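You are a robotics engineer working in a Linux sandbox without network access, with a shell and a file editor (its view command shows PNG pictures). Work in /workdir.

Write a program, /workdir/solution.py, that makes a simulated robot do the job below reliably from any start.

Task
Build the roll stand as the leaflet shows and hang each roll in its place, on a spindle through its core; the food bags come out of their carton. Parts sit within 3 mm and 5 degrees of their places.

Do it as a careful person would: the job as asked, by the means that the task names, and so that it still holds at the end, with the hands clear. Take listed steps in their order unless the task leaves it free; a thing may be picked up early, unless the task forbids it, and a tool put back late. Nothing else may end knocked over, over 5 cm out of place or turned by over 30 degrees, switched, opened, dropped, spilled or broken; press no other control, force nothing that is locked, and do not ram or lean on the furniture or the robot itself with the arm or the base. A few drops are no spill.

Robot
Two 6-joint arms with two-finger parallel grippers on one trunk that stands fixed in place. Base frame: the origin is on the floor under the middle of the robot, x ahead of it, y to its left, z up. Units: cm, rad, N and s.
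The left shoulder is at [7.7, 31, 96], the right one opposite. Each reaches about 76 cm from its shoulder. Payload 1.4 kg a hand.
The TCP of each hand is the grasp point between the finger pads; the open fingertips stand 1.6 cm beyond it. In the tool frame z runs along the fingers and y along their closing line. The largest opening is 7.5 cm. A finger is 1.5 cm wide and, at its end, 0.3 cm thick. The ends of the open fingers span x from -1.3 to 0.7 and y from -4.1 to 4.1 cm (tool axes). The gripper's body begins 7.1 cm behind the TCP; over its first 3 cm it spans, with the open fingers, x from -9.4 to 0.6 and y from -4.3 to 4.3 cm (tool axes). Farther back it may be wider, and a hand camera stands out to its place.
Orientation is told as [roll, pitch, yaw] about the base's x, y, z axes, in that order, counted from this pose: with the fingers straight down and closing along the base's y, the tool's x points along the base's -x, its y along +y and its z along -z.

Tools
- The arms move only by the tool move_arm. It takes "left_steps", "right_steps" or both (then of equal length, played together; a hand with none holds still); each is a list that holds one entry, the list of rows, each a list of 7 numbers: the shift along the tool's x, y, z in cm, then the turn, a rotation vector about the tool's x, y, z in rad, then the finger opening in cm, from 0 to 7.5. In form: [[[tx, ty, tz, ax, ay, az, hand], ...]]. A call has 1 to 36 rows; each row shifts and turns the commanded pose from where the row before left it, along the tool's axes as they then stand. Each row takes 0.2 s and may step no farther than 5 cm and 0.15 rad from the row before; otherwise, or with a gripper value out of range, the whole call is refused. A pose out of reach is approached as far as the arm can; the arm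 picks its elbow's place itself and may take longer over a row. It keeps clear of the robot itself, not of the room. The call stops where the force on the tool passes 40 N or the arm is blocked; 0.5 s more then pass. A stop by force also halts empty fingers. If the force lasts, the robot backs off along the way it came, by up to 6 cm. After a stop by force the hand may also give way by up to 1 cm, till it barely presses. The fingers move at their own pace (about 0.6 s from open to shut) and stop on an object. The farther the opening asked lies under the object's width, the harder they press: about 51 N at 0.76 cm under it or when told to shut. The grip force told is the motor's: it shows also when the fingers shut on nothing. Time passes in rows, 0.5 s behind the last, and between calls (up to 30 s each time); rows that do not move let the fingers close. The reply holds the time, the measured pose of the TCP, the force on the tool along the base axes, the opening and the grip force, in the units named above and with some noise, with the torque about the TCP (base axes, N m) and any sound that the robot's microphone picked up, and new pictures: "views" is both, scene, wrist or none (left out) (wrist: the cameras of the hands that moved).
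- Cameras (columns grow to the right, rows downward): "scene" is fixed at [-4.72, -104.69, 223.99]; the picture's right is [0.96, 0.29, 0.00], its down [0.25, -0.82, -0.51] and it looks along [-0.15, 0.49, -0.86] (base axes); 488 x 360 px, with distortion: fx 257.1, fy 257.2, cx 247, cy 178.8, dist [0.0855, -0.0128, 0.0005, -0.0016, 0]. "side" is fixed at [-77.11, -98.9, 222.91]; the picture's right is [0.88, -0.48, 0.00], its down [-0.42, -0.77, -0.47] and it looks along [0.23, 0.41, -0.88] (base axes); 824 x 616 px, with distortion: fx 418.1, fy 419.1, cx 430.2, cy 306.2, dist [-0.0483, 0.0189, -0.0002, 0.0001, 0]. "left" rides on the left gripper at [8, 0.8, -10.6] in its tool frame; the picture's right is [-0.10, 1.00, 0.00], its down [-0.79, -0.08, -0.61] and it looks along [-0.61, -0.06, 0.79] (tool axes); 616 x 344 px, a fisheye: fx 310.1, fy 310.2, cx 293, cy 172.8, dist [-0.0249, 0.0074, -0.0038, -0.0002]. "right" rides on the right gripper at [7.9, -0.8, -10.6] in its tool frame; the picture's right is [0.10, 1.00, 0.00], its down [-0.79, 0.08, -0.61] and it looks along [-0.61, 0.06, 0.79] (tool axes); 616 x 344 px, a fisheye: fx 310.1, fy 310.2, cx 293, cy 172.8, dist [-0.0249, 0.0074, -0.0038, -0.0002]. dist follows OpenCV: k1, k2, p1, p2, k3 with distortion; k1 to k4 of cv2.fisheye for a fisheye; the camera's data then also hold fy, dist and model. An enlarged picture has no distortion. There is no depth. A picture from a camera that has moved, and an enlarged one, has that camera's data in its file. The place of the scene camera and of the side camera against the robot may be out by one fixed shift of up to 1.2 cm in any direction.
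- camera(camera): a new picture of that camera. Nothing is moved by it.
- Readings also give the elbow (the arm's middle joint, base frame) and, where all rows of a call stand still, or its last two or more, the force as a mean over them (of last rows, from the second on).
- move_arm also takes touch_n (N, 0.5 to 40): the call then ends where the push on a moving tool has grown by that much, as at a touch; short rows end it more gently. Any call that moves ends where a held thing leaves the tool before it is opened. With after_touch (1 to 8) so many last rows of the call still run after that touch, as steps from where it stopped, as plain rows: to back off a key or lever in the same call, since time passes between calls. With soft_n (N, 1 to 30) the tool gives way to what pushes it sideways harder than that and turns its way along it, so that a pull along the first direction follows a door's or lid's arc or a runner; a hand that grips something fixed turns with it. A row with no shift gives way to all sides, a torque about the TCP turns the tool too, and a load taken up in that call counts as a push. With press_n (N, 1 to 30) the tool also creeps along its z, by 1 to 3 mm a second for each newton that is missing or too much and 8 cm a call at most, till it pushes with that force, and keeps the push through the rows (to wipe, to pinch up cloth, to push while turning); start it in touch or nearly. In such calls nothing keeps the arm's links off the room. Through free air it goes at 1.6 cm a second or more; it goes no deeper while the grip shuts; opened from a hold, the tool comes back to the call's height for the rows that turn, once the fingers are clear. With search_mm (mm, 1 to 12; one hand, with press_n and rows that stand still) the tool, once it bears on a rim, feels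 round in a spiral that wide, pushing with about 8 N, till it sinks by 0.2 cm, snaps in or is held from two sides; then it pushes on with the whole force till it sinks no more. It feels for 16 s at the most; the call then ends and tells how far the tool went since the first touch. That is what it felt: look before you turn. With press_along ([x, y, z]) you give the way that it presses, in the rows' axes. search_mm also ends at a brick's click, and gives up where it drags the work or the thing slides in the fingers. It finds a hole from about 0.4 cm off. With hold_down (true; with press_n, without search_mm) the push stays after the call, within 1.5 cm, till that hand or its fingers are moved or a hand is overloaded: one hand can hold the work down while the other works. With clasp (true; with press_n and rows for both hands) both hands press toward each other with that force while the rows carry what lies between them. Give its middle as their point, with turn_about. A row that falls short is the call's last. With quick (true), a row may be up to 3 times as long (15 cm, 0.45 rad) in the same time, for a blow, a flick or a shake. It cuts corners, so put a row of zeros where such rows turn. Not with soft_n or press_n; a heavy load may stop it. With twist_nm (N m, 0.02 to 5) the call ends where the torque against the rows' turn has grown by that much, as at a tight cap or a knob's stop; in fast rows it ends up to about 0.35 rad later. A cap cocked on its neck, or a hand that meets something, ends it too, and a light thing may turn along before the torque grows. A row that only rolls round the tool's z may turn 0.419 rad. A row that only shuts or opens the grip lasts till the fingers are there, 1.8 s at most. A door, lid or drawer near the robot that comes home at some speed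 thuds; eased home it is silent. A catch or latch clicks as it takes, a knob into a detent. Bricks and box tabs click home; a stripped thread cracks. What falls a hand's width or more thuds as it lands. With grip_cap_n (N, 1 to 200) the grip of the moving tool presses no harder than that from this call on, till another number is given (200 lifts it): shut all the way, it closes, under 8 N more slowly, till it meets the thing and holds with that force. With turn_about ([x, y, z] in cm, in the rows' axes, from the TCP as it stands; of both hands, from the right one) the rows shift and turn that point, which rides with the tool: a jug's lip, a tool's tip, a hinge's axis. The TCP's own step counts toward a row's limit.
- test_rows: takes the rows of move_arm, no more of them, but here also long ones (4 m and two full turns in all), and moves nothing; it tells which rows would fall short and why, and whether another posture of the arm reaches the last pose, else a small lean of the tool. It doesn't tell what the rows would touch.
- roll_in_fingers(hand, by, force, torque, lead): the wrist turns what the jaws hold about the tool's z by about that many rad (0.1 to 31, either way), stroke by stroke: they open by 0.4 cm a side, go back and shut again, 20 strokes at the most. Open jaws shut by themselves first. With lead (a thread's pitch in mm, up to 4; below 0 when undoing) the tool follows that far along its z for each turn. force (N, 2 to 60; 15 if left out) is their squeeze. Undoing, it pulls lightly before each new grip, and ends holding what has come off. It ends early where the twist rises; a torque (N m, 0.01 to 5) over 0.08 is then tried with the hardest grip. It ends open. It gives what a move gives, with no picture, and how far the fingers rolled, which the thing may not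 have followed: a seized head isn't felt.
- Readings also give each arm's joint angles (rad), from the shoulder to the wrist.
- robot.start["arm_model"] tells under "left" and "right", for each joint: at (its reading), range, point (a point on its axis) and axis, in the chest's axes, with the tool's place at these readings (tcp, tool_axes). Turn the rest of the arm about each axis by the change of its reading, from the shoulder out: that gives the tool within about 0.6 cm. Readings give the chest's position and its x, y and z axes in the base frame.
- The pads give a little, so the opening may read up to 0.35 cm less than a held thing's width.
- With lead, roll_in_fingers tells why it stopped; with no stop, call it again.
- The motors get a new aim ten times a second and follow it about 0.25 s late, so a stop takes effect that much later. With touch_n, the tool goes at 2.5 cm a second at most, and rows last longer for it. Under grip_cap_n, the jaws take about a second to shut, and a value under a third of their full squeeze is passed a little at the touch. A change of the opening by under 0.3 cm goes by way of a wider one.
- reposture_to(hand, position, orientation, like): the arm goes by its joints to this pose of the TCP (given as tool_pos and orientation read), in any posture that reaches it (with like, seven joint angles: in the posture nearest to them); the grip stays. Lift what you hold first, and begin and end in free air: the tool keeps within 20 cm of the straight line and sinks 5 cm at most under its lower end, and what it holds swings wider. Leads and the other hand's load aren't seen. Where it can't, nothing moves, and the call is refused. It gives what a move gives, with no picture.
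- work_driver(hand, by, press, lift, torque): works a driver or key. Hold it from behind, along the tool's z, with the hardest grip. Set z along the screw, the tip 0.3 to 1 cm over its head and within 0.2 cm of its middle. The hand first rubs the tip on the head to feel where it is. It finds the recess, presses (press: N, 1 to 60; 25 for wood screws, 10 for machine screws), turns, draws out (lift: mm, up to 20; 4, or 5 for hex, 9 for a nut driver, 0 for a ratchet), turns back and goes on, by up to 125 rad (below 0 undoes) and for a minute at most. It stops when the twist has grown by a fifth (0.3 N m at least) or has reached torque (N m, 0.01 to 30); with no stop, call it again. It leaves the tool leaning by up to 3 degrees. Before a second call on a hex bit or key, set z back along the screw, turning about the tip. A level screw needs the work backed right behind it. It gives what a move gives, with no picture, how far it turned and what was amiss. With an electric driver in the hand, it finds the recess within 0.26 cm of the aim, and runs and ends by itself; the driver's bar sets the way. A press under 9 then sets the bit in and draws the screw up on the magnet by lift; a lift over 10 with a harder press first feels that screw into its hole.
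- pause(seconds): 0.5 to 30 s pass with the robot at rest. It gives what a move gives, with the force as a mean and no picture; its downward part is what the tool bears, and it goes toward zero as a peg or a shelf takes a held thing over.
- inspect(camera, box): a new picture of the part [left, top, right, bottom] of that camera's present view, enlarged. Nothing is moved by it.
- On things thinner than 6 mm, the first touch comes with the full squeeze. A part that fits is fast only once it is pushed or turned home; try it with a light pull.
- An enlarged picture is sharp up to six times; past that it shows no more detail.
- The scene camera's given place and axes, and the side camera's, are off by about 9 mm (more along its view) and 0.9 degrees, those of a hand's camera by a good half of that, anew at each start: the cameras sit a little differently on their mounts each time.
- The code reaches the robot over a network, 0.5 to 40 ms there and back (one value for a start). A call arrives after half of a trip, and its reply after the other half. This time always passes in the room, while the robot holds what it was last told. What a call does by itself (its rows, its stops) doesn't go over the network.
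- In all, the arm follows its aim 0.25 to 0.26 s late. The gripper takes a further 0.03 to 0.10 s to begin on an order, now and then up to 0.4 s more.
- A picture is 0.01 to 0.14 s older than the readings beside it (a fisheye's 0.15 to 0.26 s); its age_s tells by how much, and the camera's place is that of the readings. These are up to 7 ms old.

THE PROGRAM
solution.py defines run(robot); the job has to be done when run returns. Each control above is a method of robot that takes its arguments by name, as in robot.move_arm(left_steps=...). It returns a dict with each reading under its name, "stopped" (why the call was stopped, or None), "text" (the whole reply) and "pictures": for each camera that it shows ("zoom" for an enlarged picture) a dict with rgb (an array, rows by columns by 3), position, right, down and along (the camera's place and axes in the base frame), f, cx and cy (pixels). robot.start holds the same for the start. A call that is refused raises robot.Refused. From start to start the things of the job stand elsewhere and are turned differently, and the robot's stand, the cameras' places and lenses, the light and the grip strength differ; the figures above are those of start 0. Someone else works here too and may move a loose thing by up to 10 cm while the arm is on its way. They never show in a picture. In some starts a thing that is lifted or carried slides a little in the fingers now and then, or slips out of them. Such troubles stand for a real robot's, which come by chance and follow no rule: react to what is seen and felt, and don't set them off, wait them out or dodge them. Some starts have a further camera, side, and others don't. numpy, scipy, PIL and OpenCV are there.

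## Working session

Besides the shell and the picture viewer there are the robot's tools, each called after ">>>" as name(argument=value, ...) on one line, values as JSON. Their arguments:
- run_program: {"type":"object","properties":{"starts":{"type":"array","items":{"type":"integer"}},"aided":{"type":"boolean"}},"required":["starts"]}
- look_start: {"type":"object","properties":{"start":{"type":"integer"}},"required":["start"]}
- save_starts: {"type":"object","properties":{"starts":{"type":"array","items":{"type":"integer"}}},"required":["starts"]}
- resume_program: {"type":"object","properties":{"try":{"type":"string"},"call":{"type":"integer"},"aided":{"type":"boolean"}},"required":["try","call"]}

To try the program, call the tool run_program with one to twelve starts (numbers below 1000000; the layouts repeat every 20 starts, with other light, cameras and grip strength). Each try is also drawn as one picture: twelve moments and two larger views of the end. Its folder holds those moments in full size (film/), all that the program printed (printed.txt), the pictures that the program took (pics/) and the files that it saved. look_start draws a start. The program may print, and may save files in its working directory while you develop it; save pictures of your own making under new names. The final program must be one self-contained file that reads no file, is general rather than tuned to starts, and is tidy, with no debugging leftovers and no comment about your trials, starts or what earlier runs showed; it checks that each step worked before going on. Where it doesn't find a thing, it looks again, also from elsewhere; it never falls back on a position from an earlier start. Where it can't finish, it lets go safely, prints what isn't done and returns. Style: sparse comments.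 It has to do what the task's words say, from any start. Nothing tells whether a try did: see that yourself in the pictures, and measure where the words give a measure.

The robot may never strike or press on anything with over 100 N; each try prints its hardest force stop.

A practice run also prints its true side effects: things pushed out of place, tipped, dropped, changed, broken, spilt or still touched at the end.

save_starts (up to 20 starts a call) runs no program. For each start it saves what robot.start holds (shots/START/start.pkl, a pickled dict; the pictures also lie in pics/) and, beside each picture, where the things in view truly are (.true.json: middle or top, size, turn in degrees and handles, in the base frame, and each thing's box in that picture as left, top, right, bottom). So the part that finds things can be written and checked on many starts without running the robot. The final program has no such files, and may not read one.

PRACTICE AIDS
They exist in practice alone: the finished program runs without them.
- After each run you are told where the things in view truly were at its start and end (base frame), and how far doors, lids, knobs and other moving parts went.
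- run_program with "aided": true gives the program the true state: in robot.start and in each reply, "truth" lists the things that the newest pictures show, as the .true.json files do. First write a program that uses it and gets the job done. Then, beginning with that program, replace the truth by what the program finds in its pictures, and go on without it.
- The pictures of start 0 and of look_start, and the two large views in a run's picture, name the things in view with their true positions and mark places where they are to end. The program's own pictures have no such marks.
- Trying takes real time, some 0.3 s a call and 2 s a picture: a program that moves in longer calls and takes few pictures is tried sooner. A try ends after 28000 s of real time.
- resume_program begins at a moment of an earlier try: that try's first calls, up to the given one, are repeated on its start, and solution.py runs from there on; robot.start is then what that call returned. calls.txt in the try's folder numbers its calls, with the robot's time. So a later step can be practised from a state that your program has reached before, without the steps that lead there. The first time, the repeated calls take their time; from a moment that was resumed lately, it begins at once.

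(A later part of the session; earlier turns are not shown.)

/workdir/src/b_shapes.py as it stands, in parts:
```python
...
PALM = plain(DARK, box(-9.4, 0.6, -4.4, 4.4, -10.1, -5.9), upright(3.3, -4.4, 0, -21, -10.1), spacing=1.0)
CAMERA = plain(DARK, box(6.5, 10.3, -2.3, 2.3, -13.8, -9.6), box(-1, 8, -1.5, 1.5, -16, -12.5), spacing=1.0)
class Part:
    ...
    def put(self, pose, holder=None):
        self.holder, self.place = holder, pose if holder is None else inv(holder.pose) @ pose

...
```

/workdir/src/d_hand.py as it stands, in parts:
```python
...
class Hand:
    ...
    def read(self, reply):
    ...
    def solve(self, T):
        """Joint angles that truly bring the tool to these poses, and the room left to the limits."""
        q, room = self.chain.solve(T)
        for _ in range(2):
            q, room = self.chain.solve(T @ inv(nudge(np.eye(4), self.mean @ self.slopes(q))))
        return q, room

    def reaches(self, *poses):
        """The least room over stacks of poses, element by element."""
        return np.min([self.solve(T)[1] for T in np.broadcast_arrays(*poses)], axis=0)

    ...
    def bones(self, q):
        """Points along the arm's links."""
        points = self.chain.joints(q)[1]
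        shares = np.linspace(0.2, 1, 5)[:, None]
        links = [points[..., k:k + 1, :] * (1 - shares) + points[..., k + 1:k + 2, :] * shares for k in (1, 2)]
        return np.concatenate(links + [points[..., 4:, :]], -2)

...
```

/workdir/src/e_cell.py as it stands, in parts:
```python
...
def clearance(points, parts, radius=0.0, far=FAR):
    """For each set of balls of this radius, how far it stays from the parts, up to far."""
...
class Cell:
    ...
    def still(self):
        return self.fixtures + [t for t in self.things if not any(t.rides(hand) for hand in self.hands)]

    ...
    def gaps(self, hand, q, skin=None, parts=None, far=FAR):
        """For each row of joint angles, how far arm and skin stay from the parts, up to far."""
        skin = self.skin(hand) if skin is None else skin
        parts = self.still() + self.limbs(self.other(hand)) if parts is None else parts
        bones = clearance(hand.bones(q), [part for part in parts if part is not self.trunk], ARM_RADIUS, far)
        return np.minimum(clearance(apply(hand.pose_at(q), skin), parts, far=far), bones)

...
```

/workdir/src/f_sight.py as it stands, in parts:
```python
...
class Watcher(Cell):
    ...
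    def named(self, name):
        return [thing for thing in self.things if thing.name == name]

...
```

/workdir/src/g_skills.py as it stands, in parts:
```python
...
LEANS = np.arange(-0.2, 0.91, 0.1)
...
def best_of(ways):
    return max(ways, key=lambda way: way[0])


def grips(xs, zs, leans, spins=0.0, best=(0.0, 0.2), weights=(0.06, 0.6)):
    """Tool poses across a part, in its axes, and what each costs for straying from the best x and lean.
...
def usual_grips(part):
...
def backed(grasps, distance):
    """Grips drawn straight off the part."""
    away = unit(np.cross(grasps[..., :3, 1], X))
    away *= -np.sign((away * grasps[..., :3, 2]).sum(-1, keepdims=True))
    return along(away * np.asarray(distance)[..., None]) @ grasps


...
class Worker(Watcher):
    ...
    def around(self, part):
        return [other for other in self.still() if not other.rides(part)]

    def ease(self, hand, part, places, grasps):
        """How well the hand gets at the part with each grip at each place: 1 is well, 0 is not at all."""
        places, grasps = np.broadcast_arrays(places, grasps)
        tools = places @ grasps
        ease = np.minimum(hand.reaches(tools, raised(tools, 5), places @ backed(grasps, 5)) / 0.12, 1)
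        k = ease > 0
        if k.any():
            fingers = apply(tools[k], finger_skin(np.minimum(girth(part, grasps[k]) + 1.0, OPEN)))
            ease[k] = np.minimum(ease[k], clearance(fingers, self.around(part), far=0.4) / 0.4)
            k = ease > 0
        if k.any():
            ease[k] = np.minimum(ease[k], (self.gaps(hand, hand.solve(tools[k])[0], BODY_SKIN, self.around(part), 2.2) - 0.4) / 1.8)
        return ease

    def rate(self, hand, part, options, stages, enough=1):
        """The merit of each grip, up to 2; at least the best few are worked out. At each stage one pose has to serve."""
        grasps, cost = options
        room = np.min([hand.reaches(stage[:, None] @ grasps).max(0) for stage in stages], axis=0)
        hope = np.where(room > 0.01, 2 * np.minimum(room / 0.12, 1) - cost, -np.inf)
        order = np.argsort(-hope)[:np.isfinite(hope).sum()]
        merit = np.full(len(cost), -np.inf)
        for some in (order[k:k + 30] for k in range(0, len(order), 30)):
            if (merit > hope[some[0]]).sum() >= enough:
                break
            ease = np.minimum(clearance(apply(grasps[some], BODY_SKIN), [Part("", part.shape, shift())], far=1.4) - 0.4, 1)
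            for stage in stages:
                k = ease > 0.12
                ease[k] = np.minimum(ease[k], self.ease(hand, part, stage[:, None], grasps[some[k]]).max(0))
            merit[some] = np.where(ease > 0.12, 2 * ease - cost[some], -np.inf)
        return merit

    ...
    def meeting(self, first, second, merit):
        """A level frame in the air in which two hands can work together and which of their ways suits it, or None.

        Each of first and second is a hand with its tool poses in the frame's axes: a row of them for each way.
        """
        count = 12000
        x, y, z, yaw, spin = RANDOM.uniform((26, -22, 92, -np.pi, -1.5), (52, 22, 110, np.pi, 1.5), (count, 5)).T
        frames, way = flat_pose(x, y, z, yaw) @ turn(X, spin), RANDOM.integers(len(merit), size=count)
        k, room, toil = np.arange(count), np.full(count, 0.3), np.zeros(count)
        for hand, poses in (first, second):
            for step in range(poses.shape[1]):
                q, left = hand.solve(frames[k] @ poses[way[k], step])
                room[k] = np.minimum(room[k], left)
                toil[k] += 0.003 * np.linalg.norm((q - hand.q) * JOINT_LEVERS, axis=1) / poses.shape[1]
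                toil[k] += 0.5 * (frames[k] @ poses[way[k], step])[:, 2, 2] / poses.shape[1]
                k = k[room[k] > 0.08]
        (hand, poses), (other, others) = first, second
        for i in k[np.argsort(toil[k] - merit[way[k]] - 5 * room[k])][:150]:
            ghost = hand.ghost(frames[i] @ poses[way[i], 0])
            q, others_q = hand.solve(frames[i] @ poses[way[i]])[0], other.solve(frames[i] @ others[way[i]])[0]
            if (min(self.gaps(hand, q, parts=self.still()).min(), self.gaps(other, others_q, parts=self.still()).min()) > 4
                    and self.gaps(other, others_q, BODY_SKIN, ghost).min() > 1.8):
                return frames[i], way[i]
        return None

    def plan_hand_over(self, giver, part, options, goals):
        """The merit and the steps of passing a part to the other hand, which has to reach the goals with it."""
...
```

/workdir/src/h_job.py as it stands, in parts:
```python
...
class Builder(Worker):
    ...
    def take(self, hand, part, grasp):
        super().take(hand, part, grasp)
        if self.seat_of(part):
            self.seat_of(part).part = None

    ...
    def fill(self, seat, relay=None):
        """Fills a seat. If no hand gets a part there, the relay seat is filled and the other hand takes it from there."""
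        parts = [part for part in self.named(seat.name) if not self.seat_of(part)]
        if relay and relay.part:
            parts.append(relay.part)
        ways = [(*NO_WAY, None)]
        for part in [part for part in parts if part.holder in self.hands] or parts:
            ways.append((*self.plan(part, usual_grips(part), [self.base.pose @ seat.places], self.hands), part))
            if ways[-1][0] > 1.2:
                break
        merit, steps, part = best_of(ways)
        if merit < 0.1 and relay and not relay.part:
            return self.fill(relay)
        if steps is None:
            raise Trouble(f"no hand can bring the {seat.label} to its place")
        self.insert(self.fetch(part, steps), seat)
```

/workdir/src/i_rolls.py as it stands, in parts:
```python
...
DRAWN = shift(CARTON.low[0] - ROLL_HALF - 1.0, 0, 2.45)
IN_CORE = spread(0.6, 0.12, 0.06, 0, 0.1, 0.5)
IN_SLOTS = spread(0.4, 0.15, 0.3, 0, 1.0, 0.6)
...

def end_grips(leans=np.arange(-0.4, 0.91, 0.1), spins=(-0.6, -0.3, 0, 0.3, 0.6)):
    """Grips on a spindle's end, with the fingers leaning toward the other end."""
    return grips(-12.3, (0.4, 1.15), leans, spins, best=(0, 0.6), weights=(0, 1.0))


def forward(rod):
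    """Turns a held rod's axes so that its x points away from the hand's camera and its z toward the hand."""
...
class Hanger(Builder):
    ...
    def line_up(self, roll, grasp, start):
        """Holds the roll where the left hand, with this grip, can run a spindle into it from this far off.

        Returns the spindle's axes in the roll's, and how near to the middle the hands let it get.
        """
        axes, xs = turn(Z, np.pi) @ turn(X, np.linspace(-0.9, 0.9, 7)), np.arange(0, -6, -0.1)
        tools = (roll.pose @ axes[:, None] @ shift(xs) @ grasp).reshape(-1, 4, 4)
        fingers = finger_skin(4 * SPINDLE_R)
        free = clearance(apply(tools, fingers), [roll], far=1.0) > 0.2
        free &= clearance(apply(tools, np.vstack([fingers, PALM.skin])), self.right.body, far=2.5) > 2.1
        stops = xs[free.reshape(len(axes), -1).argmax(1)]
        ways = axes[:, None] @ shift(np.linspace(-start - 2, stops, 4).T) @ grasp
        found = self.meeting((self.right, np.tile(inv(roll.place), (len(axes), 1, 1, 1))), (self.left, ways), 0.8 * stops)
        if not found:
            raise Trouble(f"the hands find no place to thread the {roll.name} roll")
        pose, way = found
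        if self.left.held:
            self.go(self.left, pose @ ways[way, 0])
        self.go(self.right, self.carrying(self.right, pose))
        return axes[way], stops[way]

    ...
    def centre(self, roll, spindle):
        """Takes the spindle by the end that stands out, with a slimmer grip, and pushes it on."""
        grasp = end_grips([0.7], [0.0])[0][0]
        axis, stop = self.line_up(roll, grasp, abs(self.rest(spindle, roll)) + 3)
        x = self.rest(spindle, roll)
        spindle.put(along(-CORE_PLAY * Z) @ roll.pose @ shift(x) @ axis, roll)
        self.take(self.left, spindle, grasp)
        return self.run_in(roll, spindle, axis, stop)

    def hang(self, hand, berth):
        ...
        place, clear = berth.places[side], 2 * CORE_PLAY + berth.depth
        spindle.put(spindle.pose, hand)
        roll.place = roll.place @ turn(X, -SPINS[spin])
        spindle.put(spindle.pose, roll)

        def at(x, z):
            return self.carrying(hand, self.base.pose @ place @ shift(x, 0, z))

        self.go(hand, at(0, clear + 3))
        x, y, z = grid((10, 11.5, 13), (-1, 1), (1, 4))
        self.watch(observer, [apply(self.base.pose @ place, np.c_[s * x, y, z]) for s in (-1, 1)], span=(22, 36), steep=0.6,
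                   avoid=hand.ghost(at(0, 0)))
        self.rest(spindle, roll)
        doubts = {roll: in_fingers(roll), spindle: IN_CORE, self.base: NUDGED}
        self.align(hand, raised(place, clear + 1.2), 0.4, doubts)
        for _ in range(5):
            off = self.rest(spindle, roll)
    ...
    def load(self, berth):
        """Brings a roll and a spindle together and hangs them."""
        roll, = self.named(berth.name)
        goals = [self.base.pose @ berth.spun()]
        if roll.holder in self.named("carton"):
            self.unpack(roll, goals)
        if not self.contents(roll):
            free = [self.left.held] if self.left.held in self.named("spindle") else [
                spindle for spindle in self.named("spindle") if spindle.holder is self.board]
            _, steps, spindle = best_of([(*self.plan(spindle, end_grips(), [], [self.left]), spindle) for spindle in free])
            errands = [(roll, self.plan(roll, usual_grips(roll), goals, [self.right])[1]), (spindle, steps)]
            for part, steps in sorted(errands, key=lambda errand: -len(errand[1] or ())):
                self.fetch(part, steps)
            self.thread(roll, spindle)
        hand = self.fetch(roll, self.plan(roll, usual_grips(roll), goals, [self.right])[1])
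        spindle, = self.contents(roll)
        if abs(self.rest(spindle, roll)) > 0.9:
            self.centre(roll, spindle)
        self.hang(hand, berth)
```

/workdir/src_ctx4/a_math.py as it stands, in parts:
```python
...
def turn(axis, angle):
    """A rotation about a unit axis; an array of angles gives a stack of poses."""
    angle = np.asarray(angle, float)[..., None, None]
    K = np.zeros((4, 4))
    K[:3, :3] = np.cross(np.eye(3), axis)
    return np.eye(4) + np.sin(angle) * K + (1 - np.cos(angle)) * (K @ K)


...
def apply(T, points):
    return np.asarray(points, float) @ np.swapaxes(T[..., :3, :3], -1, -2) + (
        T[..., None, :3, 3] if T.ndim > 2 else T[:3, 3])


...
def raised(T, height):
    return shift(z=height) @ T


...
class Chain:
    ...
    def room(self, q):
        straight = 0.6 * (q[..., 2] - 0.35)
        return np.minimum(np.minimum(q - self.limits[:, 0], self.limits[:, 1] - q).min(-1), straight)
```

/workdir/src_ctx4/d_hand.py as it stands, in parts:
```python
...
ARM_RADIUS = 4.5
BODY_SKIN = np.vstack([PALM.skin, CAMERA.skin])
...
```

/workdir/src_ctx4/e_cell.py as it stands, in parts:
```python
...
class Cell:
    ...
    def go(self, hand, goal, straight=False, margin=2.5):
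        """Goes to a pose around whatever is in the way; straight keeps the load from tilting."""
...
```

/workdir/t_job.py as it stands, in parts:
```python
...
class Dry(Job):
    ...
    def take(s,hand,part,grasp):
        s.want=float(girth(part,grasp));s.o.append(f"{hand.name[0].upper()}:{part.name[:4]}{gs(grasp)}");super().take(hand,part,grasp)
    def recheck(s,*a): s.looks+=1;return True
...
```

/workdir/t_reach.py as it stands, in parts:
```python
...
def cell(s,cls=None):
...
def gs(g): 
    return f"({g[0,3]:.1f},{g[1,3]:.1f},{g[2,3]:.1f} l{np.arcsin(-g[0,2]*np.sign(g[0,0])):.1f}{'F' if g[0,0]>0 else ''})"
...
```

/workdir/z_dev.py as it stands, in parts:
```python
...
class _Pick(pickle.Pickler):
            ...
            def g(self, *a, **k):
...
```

```bash
cd /workdir && python3 - <<'E'
p='src/i_rolls.py';s=open(p).read()
s=s.replace('''        stops = xs[free.reshape(len(axes), -1).argmax(1)]
''','''        stops = xs[free.reshape(len(axes), -1).argmax(1)]
        axes, stops = np.tile(axes, (3, 1, 1)), np.r_[stops, stops - 0.4, stops - 2.5]
''')
s=s.replace("np.arange(0, -6, -0.1)","np.arange(0, -5, -0.1)")
open(p,'w').write(s)
p='src/g_skills.py';s=open(p).read()
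s=s.replace("count = 12000","count = 20000").replace("- 5 * room[k])][:150]:","- 5 * room[k])][:300]:")
s=s.replace('''            if (min(self.gaps(hand, q, parts=self.still()).min(), self.gaps(other, others_q, parts=self.still()).min()) > 4
                    and self.gaps(other, others_q, BODY_SKIN, ghost).min() > 1.8):
''','''            if (self.gaps(other, others_q, BODY_SKIN, ghost, 2.0).min() > 1.8 and all(
                    self.gaps(*arm, parts=self.still(), far=4.5).min() > 4 for arm in ((hand, q), (other, others_q)))):
''')
open(p,'w').write(s)
E
(python3 t_job.py 1 2 3 4 5 6 7 8 9 10 > v/o1.txt &  python3 t_job.py 11 12 13 14 15 16 17 18 19 > v/o2.txt; wait); cat v/o1.txt v/o2.txt | sed 's/,0.0,/,/g; s/-0.0/0/g'
```

```text
1 L:pane(1.2,6.6 l0.3) L:pane(1.2,6.6 l0.3) L:rail(-3.0,2.1 l0.6) L:rail(0.0,2.1 l0.2) R:silv(-4.0,0.3 l0.4) L:spin(-12.3,0.4 l0) off2.0 L:spin(-12.3,0.4 l0.7) off0.0 R:brow(-3.0,0.3 l0.4) L:spin(-12.3,0.4 l0) off3.0 L:spin(-12.3,0.4 l0.7) off0.0 R:blue(-3.0,0.3 l0.4) L:spin(-12.3,0.4 l0) off3.0 L:spin(-12.3,0.4 l0.7) off0.0 R:cart(-2.0,3.4 l0.2) put[ -4. -41.],36 R:whit(-8.2,0.3 l0.3) L:spin(-12.3,0.3,1.1 l0.1) off0.2 R:cart(-2.0,3.4 l0.2) put[  0. -41.],3 | rows 2042 calls 288 looks 44 31s
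2 L:pane(1.2,6.6 l0.3) R:pane(1.2,6.6 l0.4) L:pane(1.2,6.6 l0.3) L:rail(0.0,2.1 l0.2) R:rail(-4.5,2.1 l-0.1F) L:rail(-0.6,-0.2,1.6 l-0.1) L:rail(0.0,2.1 l0.2) 
   !! ValueError('zero-size array to reduction operation minimum which has no identity') step:27 load:240 plan:278 plan_hand_over:250 rate:93 min:3302 _wrapreduction:86 | rows 774 calls 112 looks 19 22s
3 L:pane(-4.7,5.4 l0.6) L:pane(1.2,6.6 l0.3) L:rail(0.0,2.1 l0.2) R:rail(-4.5,2.1 l0.2F) L:rail(0.6,-0.2,1.6 l0.0) L:rail(0.0,2.1 l0.2) R:silv(-2.0,0.3 l0.2) L:spin(-12.3,0.4 l0.6) off0.0 R:brow(-3.0,0.3 l0.4) L:spin(-12.3,0.4 l0.6) off0.0 R:blue(-3.0,0.3 l0.4) L:spin(-12.3,0.4 l0.6) off0.0 R:cart(-2.0,3.4 l0.2) put[  0. -41.],14 R:whit(-8.2,0.3 l0.3) L:spin(-12.3,0.1,0.4 l0.7) off0.0 | rows 2030 calls 264 looks 43 45s
4 L:pane(0.0,6.4 l0.6) L:pane(1.2,6.6 l0.3) L:rail(-4.5,2.1 l0.8) L:rail(0.0,2.1 l0.2) R:silv(-2.0,0.3 l0.2) L:spin(-12.3,0.4 l0.1) off4.9 L:spin(-12.3,0.4 l0.7) off0 R:brow(-3.0,0.3 l0.4) L:spin(-12.3,0.4 l0.1) off2.3 L:spin(-12.3,0.4 l0.7) off0 R:blue(-3.0,0.3 l0.4) L:spin(-12.3,0.4 l0.1) off2.3 L:spin(-12.3,0.4 l0.7) off0 R:whit(3.0,0,0.3 l0.3F) L:spin(-12.3,0.3,1.1 l0.1) off3.2 L:spin(-12.3,0.4 l0.7) off0 | rows 2012 calls 274 looks 40 40s
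5 L:pane(1.2,6.6 l0.5) L:pane(1.2,6.6 l0.3) L:rail(0.0,2.1 l0.2) L:rail(4.5,2.1 l0.0) R:rail(0.6,-0.2,1.6 l-0.1F) L:rail(0.0,2.1 l0.2) R:silv(-2.0,0.3 l0.2) L:spin(-12.3,0.4 l0.5) off1.1 L:spin(-12.3,0.4 l0.7) off0 
   !! Trouble('the right hand cannot reach its goal') step:27 load:249 hang:141 go:174 | rows 963 calls 135 looks 21 21s
6 L:pane(1.2,6.6 l0.4) L:pane(1.2,6.6 l0.3) L:rail(0.0,2.1 l0.2) L:rail(4.5,2.1 l0.2) R:rail(-0.6,-0.2,1.6 l0F) L:rail(0.0,2.1 l0.2) R:silv(-2.0,0.3 l0.2) L:spin(-12.3,0.4 l0.4) off2.2 L:spin(-12.3,0.4 l0.7) off0 R:brow(-3.0,0.3 l0.4) L:spin(-12.3,0.4 l0.4) off0 R:blue(-3.0,0.3 l0.4) L:spin(-12.3,0.4 l0.4) off0 R:whit(-3.0,0.3 l0.0) L:spin(-12.3,0.3,1.1 l0.4) off2.4 L:spin(-12.3,0.4 l0.7) off0 
   !! Trouble('the right hand cannot reach its goal') step:27 load:249 hang:141 go:174 | rows 1975 calls 263 looks 40 41s
7 L:pane(1.2,6.6 l0.6) R:pane(1.2,6.6 l0.4) L:pane(1.2,6.6 l0.6) L:rail(0.0,2.1 l0.5) 
   !! Trouble('no hand can bring the rear rail to its place') step:23 fill:123 | rows 409 calls 65 looks 12 14s
8 L:pane(-4.7,5.4 l0.7) L:pane(1.2,6.6 l0.3) L:rail(0.0,2.1 l0.2) R:rail(-4.5,2.1 l0F) L:rail(-0.6,-0.2,1.6 l-0.1) L:rail(0.0,2.1 l0.2) R:silv(-2.0,0.3 l0.2) L:spin(-12.3,0.4 l0.6) off0.0 R:brow(-3.0,0.3 l0.4) L:spin(-12.3,0.4 l0.6) off0.0 R:blue(-3.0,0.3 l0.4) L:spin(-12.3,0.4 l0.6) off0.0 R:whit(-3.0,0.3 l0.0) L:spin(-12.3,0.1,0.4 l0.7) off0.0 | rows 1887 calls 246 looks 40 34s
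9 L:pane(1.2,6.6 l0.3) L:pane(1.2,6.6 l0.3) L:rail(0.0,2.1 l0.2) L:rail(0.0,2.1 l0.2) R:silv(-2.0,0.3 l0.2) L:spin(-12.3,0.4 l-0.2) 
   !! Trouble('the hands find no place to thread the silver roll') step:27 load:244 thread:107 line_up:81 | rows 534 calls 82 looks 14 9s
10 L:pane(1.2,6.6 l0.3) R:pane(1.2,6.6 l0.3) L:pane(1.2,6.6 l0.3) R:rail(-3.0,2.1 l0.7) L:rail(0.0,2.1 l0.2) R:silv(-2.0,0.3 l0.2) L:spin(-12.3,0.4 l0) 
   !! Trouble('the hands find no place to thread the silver roll') step:27 load:244 thread:107 line_up:81 | rows 605 calls 99 looks 17 15s
11 L:pane(1.2,6.6 l0.4) L:pane(1.2,6.6 l0.3) L:rail(0.0,2.1 l0.2) 
   !! Trouble('no hand can bring the rear rail to its place') step:23 fill:123 | rows 343 calls 49 looks 9 7s
12 L:pane(1.2,6.6 l0.3) L:pane(1.2,6.6 l0.3) L:rail(0.0,2.1 l0.2) L:rail(4.5,2.1 l0.1) R:rail(-0.3,-0.2,1.6 l0F) L:rail(0.0,2.1 l0.2) R:silv(3.0,0,0.3 l0.4F) L:spin(-12.3,0.4 l0.6) off0.0 R:brow(-3.0,0.3 l0.4) L:spin(-12.3,0.4 l0.6) off0.0 R:blue(-3.0,0.3 l0.4) L:spin(-12.3,0.4 l0.6) off0.0 R:cart(-2.0,3.4 l0.2) put[ -5. -41.],45 R:whit(-8.2,0.3 l0.3) L:spin(-12.3,0.1,0.4 l0.6) off0.0 R:cart(-2.0,3.4 l0.2) put[  0. -41.],-2 | rows 2145 calls 278 looks 45 38s
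13 L:pane(-4.7,5.4 l0.6) L:pane(1.2,6.6 l0.3) L:rail(0.0,2.1 l0.2) R:rail(-4.5,2.1 l0.2F) L:rail(0.6,-0.2,1.6 l0.0) L:rail(0.0,2.1 l0.2) R:silv(-2.0,0.3 l0.2) L:spin(-12.3,0.4 l0.6) off0.0 R:brow(-3.0,0.3 l0.4) L:spin(-12.3,0.4 l0.6) off0.0 R:blue(-3.0,0.3 l0.4) L:spin(-12.3,0.4 l0.6) off0.0 R:whit(3.0,0,0.3 l0F) L:spin(-12.3,0.1,0.4 l0.7) off0 | rows 1922 calls 246 looks 40 45s
14 L:pane(-4.7,5.4 l0.6) L:pane(1.2,6.6 l0.3) L:rail(-6.0,2.1 l0.5) R:rail(6.0,0,2.1 l0.8F) L:rail(0.0,2.1 l0.2) R:silv(5.0,0,0.3 l0.4F) L:spin(-12.3,0.4 l0.6) off0 R:brow(-3.0,0.3 l0.5) L:spin(-12.3,0.4 l0.6) off0 R:blue(-3.0,0.3 l0.4) L:spin(-12.3,0.4 l0.6) off0 R:cart(-2.0,3.4 l0.2) put[  2. -40.],9 R:whit(-8.2,0.3 l0.3) L:spin(-12.3,0.6,0.9 l0.6) off0 R:cart(-2.0,3.4 l0.2) put[  0. -41.],-1 | rows 1921 calls 257 looks 42 38s
15 L:pane(1.2,6.6 l0.3) L:pane(-4.7,5.4 l0.9) L:rail(-6.0,2.1 l0.7) R:rail(9.0,0,2.1 l0.2F) L:rail(0.0,2.1 l0.2) 
   !! ValueError('zero-size array to reduction operation minimum which has no identity') step:27 load:240 plan:278 plan_hand_over:250 rate:93 min:3302 _wrapreduction:86 | rows 512 calls 77 looks 13 9s
16 L:pane(-4.7,5.4 l0.5) L:pane(1.2,6.6 l0.3) L:rail(-4.5,2.1 l0.2) R:rail(7.5,0,2.1 l0.9F) 
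   !! Trouble('the right hand cannot reach its goal') step:23 fill:124 insert:70 go:174 | rows 335 calls 52 looks 8 6s
17 L:pane(-4.7,5.4 l0.7) L:pane(1.2,6.6 l0.3) L:rail(0.0,2.1 l0.2) R:rail(-4.5,2.1 l0.2F) L:rail(0.6,-0.2,1.6 l0.0) L:rail(0.0,2.1 l0.2) R:silv(-3.0,0.3 l0.4) L:spin(-12.3,0.4 l0.6) off0.0 R:brow(-3.0,0.3 l0.4) L:spin(-12.3,0.4 l0.6) off0.0 R:blue(3.0,0,0.3 l0.4F) L:spin(-12.3,0.4 l0.6) off0.0 R:whit(3.0,0,0.3 l0.3F) L:spin(-12.3,0.1,0.4 l0.7) off0.0 | rows 1902 calls 244 looks 40 37s
18 L:pane(-4.7,5.4 l0.6) L:pane(1.2,6.6 l0.3) L:rail(0.0,2.1 l0.2) L:rail(6.0,2.1 l0.1) R:rail(0.6,-0.2,1.6 l-0.1F) L:rail(0.0,2.1 l0.2) R:silv(-2.0,0.3 l0.2) L:spin(-12.3,0.4 l0.6) off0 R:brow(-3.0,0.3 l0.4) L:spin(-12.3,0.4 l0.6) off0 R:blue(-3.0,0.3 l0.4) L:spin(-12.3,0.4 l0.6) off0 R:cart(-2.0,3.4 l0.2) put[ -0. -39.],23 R:whit(-8.2,0.3 l0.3) L:spin(-12.3,0.1,0.4 l0.7) off0 R:cart(-2.0,3.4 l0.2) put[  0. -41.],3 | rows 2095 calls 278 looks 45 30s
19 L:pane(1.2,6.6 l0.6) L:pane(1.2,6.6 l0.3) L:rail(0.0,2.1 l0.5) L:rail(0.0,2.1 l0.2) R:silv(-3.0,0.3 l0.0) L:spin(-12.3,0.4 l-0.2) 
   !! Trouble('the hands find no place to thread the silver roll') step:27 load:244 thread:107 line_up:81 | rows 533 calls 82 looks 14 12s
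```

```bash
cd /workdir && cat > t_h1.py <<'E'
from t_reach import *
for s in (0,7,11,3,17):
    c=cell(s,Builder);B=c.base.pose
    for seat,p in zip(c.grooves,c.named('panel')): p.put(B@seat.places[0],c.base)
    p=c.named('rail')[0];seat=c.notches[0];G,cost=usual_grips(p)
    for h in c.hands:
        m=c.rate(h,p,(G,cost),[B@seat.places],np.inf);k=np.argsort(-m)[:4]
        print(s,h.name,np.isfinite(m).sum(),end=' ')
        for i in k[np.isfinite(m[k])][::2]:
            T=B@seat.places@G[i];j=c.ease(h,p,B@seat.places,G[i]).argmax();q,room=h.solve(T[j][None])
            print(f'{m[i]:.2f}{gs(G[i])} room {room[0]:.2f} q{q[0]} palm {clearance(apply(T[j][None],PALM.skin),c.around(p))[0]:.1f} cam {clearance(apply(T[j][None],CAMERA.skin),c.around(p))[0]:.1f} bones {clearance(h.bones(q),c.around(p),ARM_RADIUS)[0]:.1f}',end='; ')
        print()
    print('   HO',[round(c.plan_hand_over(c.left,p,(G,cost),[B@seat.places])[0],2) for _ in range(3)])
print(c.left.chain.limits.T, c.left.chain.points, c.left.chain.tool)
E
python3 t_h1.py
```

```text
0 left 8 0.22(0.6,0.2,1.6 l-0.1F) room 0.32 q[ 0.66  1.46  0.88 -0.77  2.34 -1.57] palm 0.9 cam 0.8 bones -3.1; 0.17(0.3,-0.2,1.6 l0.0) room 0.38 q[ 0.66  1.41  0.98 -0.82  2.23 -1.57] palm 1.0 cam 0.7 bones -3.1; 
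0 right 8 0.21(-0.6,0.2,1.6 l-0.1) room 0.30 q[ 0.67  1.47  0.85 -0.75  2.33 -1.57] palm 0.9 cam 0.8 bones -3.1; 0.17(0.3,0.2,1.6 l0.0) room 0.36 q[ 0.66  1.43  0.95 -0.8   2.23 -1.57] palm 1.0 cam 0.7 bones -3.1; 
   HO [np.float64(-0.7), np.float64(-0.7), np.float64(-0.7)]
7 left 0 
7 right 8 0.21(-0.6,0.2,1.6 l-0.1) room 0.30 q[ 0.48  1.12  1.68 -1.23  2.13 -1.57] palm 0.9 cam 0.8 bones -3.7; 0.17(0.3,0.2,1.6 l0.0) room 0.27 q[ 0.47  1.1   1.73 -1.26  2.02 -1.57] palm 1.0 cam 0.7 bones -3.7; 
   HO [np.float64(-0.42), np.float64(-0.42), np.float64(-0.42)]
11 left 8 0.22(0.6,0.2,1.6 l-0.1F) room 0.30 q[ 0.54  1.12  1.69 -1.23  2.18 -1.57] palm 0.9 cam 0.8 bones -3.8; 0.17(-0.3,0.2,1.6 l-0.0F) room 0.27 q[ 0.53  1.1   1.73 -1.26  2.07 -1.57] palm 1.0 cam 0.7 bones -3.8; 
11 right 0 
   HO [-inf, -inf, -inf]
3 left 8 0.22(-0.6,-0.2,1.6 l-0.1) room 0.49 q[ 0.67  1.29  1.26 -0.98  2.39 -1.57] palm 0.9 cam 0.8 bones -3.3; 0.17(-0.3,0.2,1.6 l-0.0F) room 0.49 q[ 0.67  1.26  1.32 -1.02  2.28 -1.57] palm 1.0 cam 0.7 bones -3.3; 
3 right 8 0.22(0.6,-0.2,1.6 l-0.1F) room 0.42 q[ 0.74  1.38  1.05 -0.86  2.37 -1.57] palm 0.9 cam 0.8 bones -3.1; 0.18(-0.3,-0.2,1.6 l-0.0F) room 0.47 q[ 0.73  1.35  1.13 -0.9   2.26 -1.57] palm 1.0 cam 0.7 bones -3.2; 
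   HO [np.float64(-0.39), np.float64(-0.42), np.float64(-0.39)]
17 left 8 0.21(0.6,0.2,1.6 l-0.1F) room 0.39 q[ 0.68  1.4   1.01 -0.84  2.35 -1.57] palm 0.9 cam 0.8 bones -3.1; 0.16(0.6,-0.2,1.6 l0.0) room 0.43 q[ 0.68  1.37  1.07 -0.87  2.25 -1.57] palm 0.7 cam 1.0 bones -3.2; 
17 right 8 0.21(-0.6,0.2,1.6 l-0.1) room 0.38 q[ 0.68  1.41  0.98 -0.82  2.35 -1.57] palm 0.9 cam 0.8 bones -3.1; 0.16(0.3,0.2,1.6 l0.0) room 0.43 q[ 0.68  1.37  1.07 -0.87  2.25 -1.57] palm 1.0 cam 0.7 bones -3.2; 
   HO [np.float64(-0.69), np.float64(-0.69), np.float64(-0.69)]
[[-2.58 -1.54  0.03 -1.54  0.03 -2.06]
 [ 3.02  2.06  3.05  1.54  3.11  2.06]] [[  6.    30.01  91.9 ]
 [  8.    30.01  95.99]
 [  8.    30.01 122.39]
 [ 32.5   30.02 128.39]
 [ 39.89  30.01 132.34]
 [ 43.43  30.02 128.39]] [[  0.    -0.     1.    56.52]
 [  0.     1.     0.    30.02]
 [ -1.     0.     0.   123.99]
 [  0.     0.     0.     1.  ]]
```

```bash
cd /workdir && python3 - <<'E'
p='src/g_skills.py';s=open(p).read()
s=s.replace("raised(tools, 5), places @ backed(grasps, 5))","raised(tools, 6.5), places @ backed(grasps, 5))")
s=s.replace('''        room = np.min([hand.reaches(stage[:, None] @ grasps).max(0) for stage in stages], axis=0)
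''','''        room = np.min([np.ones(len(cost))] + [hand.reaches(stage[:, None] @ grasps).max(0) for stage in stages], axis=0)
''')
open(p,'w').write(s)
p='src/h_job.py';s=open(p).read()
s=s.replace('''        if merit < 0.1 and relay and not relay.part:
''','''        if relay and not relay.part and (steps is None or (seat.name == "panel" and merit < 0.5)):
''')
s=s.replace("merit, steps, part = best_of(ways)","merit, steps, part = best_of(ways)")
open(p,'w').write(s)
p='src/i_rolls.py';s=open(p).read()
s=s.replace('''def end_grips(leans=np.arange(-0.4, 0.91, 0.1), spins=(-0.6, -0.3, 0, 0.3, 0.6)):
    """Grips on a spindle's end, with the fingers leaning toward the other end."""
    return grips(-12.3, (0.4, 1.15), leans, spins, best=(0, 0.6), weights=(0, 1.0))


''','')
s=s.replace('''IN_CORE = ''','''SPINDLE_GRIPS = grips((-12.3, -6.1), (0.4, 1.15), LEANS[3:], (-0.6, -0.3, 0, 0.3, 0.6), best=(-12.3, 0.6), weights=(0.08, 1.5))
END_GRIP = grips(-12.3, 0.4, 0.7)[0][0]
IN_CORE = ''')
s=s.replace('''        grasp = end_grips([0.7], [0.0])[0][0]
        axis, stop = self.line_up(roll, grasp,''','''        axis, stop = self.line_up(roll, END_GRIP,''')
s=s.replace("self.take(self.left, spindle, grasp)","self.take(self.left, spindle, END_GRIP)").replace("end_grips()","SPINDLE_GRIPS")
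s=s.replace("turn(X, np.linspace(-0.9, 0.9, 7)), np.arange(0, -5, -0.1)","turn(X, np.linspace(-1.2, 1.2, 9)), np.arange(0, -9, -0.1)")
s=s.replace("np.r_[stops, stops - 0.4, stops - 2.5]","np.maximum(np.r_[stops, stops - 0.4, stops - 2], -8.5)")
s=s.replace("self.go(hand, at(0, clear + 3))","self.go(hand, at(0, clear + 2.5))")
open(p,'w').write(s)
E
sed -i 's/f"{hand.name\[0\].upper()}:{part.name\[:4\]}{gs(grasp)}"/f"{hand.name[0].upper()}:{part.name[:2]}{gs2(grasp)}"/' t_job.py
cat >> t_reach.py <<'E'
E
sed -i 's/^def gs(g): /def gs2(g): return f"({-g[0,3]*np.sign(g[0,0]):.0f} l{np.arcsin(-g[0,2]*np.sign(g[0,0])):.1f}{"H" if abs(g[2,1])>0.9 else ""})"\ndef gs(g): /' t_reach.py
cat > dry.sh <<'E'
#!/bin/bash
a=("$@"); [ $# = 0 ] && a=($(seq 0 19)); n=$(( (${#a[@]}+1)/2 ))
(OMP_NUM_THREADS=1 python3 t_job.py ${a[@]:0:$n} > v/o1.txt 2>&1 & OMP_NUM_THREADS=1 python3 t_job.py ${a[@]:$n} > v/o2.txt 2>&1; wait); cat v/o1.txt v/o2.txt | sed 's/-0.0/0/g; s/l0\./l./g; s/ off0.0//g; s/ off0 / /g'
E
chmod +x dry.sh; ./dry.sh 1 2 4 5 6 7 9 10 11 15 16 19
```

```text
1 L:pa(1 l.4) L:pa(1 l.3) L:ra(-3 l.7) L:ra(0 l.2) R:si(-4 l.4) L:sp(-6 l.6) off6.0 L:sp(-12 l.7) R:br(-3 l.4) L:sp(-6 l.6) off6.0 L:sp(-12 l.7) R:bl(-3 l.4) L:sp(-6 l.6) off6.0 L:sp(-12 l.7) 
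   !! Trouble('the carton cannot be moved') step:27 load:232 unpack:213 move_carton:204 | rows 1544 calls 219 looks 33 18s
2 L:pa(1 l.3) R:pa(1 l.4) L:pa(1 l.3) L:ra(4 l.1) R:ra(0 l0H) L:ra(0 l.2) R:si(-2 l.2) L:sp(-12 l.4) R:br(-3 l.4) L:sp(-12 l.3) off0.1 R:bl(-3 l.4) L:sp(-12 l.4) R:ca(-2 l.2) put[ -1. -40.],4 R:wh(-8 l.3) L:sp(-6 l.7) off5.9 L:sp(-12 l.7) | rows 2034 calls 274 looks 44 29s
4 L:pa(-1 l.6) L:pa(1 l.3) L:ra(-4 l.8) L:ra(0 l.2) R:si(-2 l.2) L:sp(-6 l.6) off6.2 L:sp(-12 l.7) R:br(-3 l.4) L:sp(-6 l.6) off6.0 L:sp(-12 l.7) R:bl(-3 l.4) L:sp(-6 l.6) off6.0 L:sp(-12 l.7) R:wh(-3 l.3) L:sp(-6 l.6) off5.8 L:sp(-12 l.7) | rows 1992 calls 273 looks 40 27s
5 L:pa(1 l.5) L:pa(1 l.3) L:ra(4 l.0) R:ra(-1 l-0.1H) L:ra(0 l.2) R:si(-2 l.2) L:sp(-12 l.5) R:br(-3 l.4) L:sp(-12 l.5) R:bl(-3 l.4) L:sp(-12 l.6) R:ca(-2 l.2) put[  7. -41.],19 R:wh(-8 l.3) L:sp(-12 l.5) R:ca(-2 l.2) put[  0. -41.],-1 | rows 1979 calls 261 looks 42 25s
6 L:pa(1 l.4) L:pa(1 l.3) L:ra(4 l.1) R:ra(1 l0H) L:ra(0 l.2) R:si(-2 l.2) L:sp(-12 l.4) R:br(-3 l.4) L:sp(-12 l.4) R:bl(-3 l.4) L:sp(-12 l.4) R:wh(-3 l.3) L:sp(-12 l.4) off0.2 | rows 1818 calls 230 looks 37 26s
7 L:pa(1 l.6) R:pa(1 l.4) L:pa(1 l.6) L:ra(4 l.2) R:ra(1 l0H) L:ra(0 l.5) R:si(-2 l.2) L:sp(-12 l.6) R:br(-3 l.4) L:sp(-12 l.6) R:bl(-3 l.4) L:sp(-12 l.6) R:wh(-3 l.3) L:sp(-12 l.7) | rows 1805 calls 241 looks 40 28s
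9 L:pa(1 l.3) L:pa(1 l.3) L:ra(0 l.2) L:ra(0 l.2) R:si(-2 l.2) L:sp(-6 l.1) 
   !! Trouble('the hands find no place to thread the silver roll') step:27 load:240 thread:104 line_up:78 | rows 547 calls 82 looks 14 9s
10 L:pa(1 l.3) R:pa(1 l.3) L:pa(1 l.3) R:ra(-3 l.7) L:ra(0 l.2) R:si(-2 l.2) L:sp(-6 l.6) off6.0 L:sp(-12 l.7) R:br(-3 l.4) L:sp(-6 l.6) off6.0 L:sp(-12 l.7) R:bl(-3 l.4) L:sp(-6 l.6) off6.0 L:sp(-12 l.7) R:wh(-3 l0) L:sp(-6 l.6) off5.8 L:sp(-12 l.7) | rows 2019 calls 287 looks 43 37s
11 L:pa(1 l.4) L:pa(1 l.3) L:ra(0 l.2) 
   !! Trouble('no hand can bring the rear rail to its place') step:23 fill:123 | rows 341 calls 49 looks 9 6s
15 L:pa(1 l.3) L:pa(-5 l.9) L:ra(-6 l.6) R:ra(-9 l.3) L:ra(0 l.2) R:si(-2 l.2) L:sp(-12 l.6) R:br(-3 l.4) L:sp(-12 l.6) R:bl(-3 l.4) L:sp(-12 l.6) R:ca(-2 l.2) put[  1. -40.],7 R:wh(-8 l.3) L:sp(-6 l.1) off6.4 L:sp(-12 l.7) | rows 1901 calls 258 looks 41 24s
16 L:pa(-5 l.6) L:pa(1 l.3) L:ra(4 l.0) R:ra(-1 l-0.1H) L:ra(0 l.2) R:si(-3 l.4) L:sp(-12 l.3) off0.1 R:br(-3 l.4) L:sp(-12 l.3) off0.1 R:bl(-3 l.4) L:sp(-12 l.3) off0.1 R:ca(-2 l.2) put[ -4. -41.],21 R:wh(-8 l.3) L:sp(-12 l.3) R:ca(-2 l.2) put[  0. -41.],-0 | rows 1967 calls 258 looks 42 22s
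19 L:pa(1 l.6) 
   !! Trouble('the right camera has no place to look from') step:23 fill:124 insert:73 watch:136 vantage:129 | rows 74 calls 10 looks 1 1s
```

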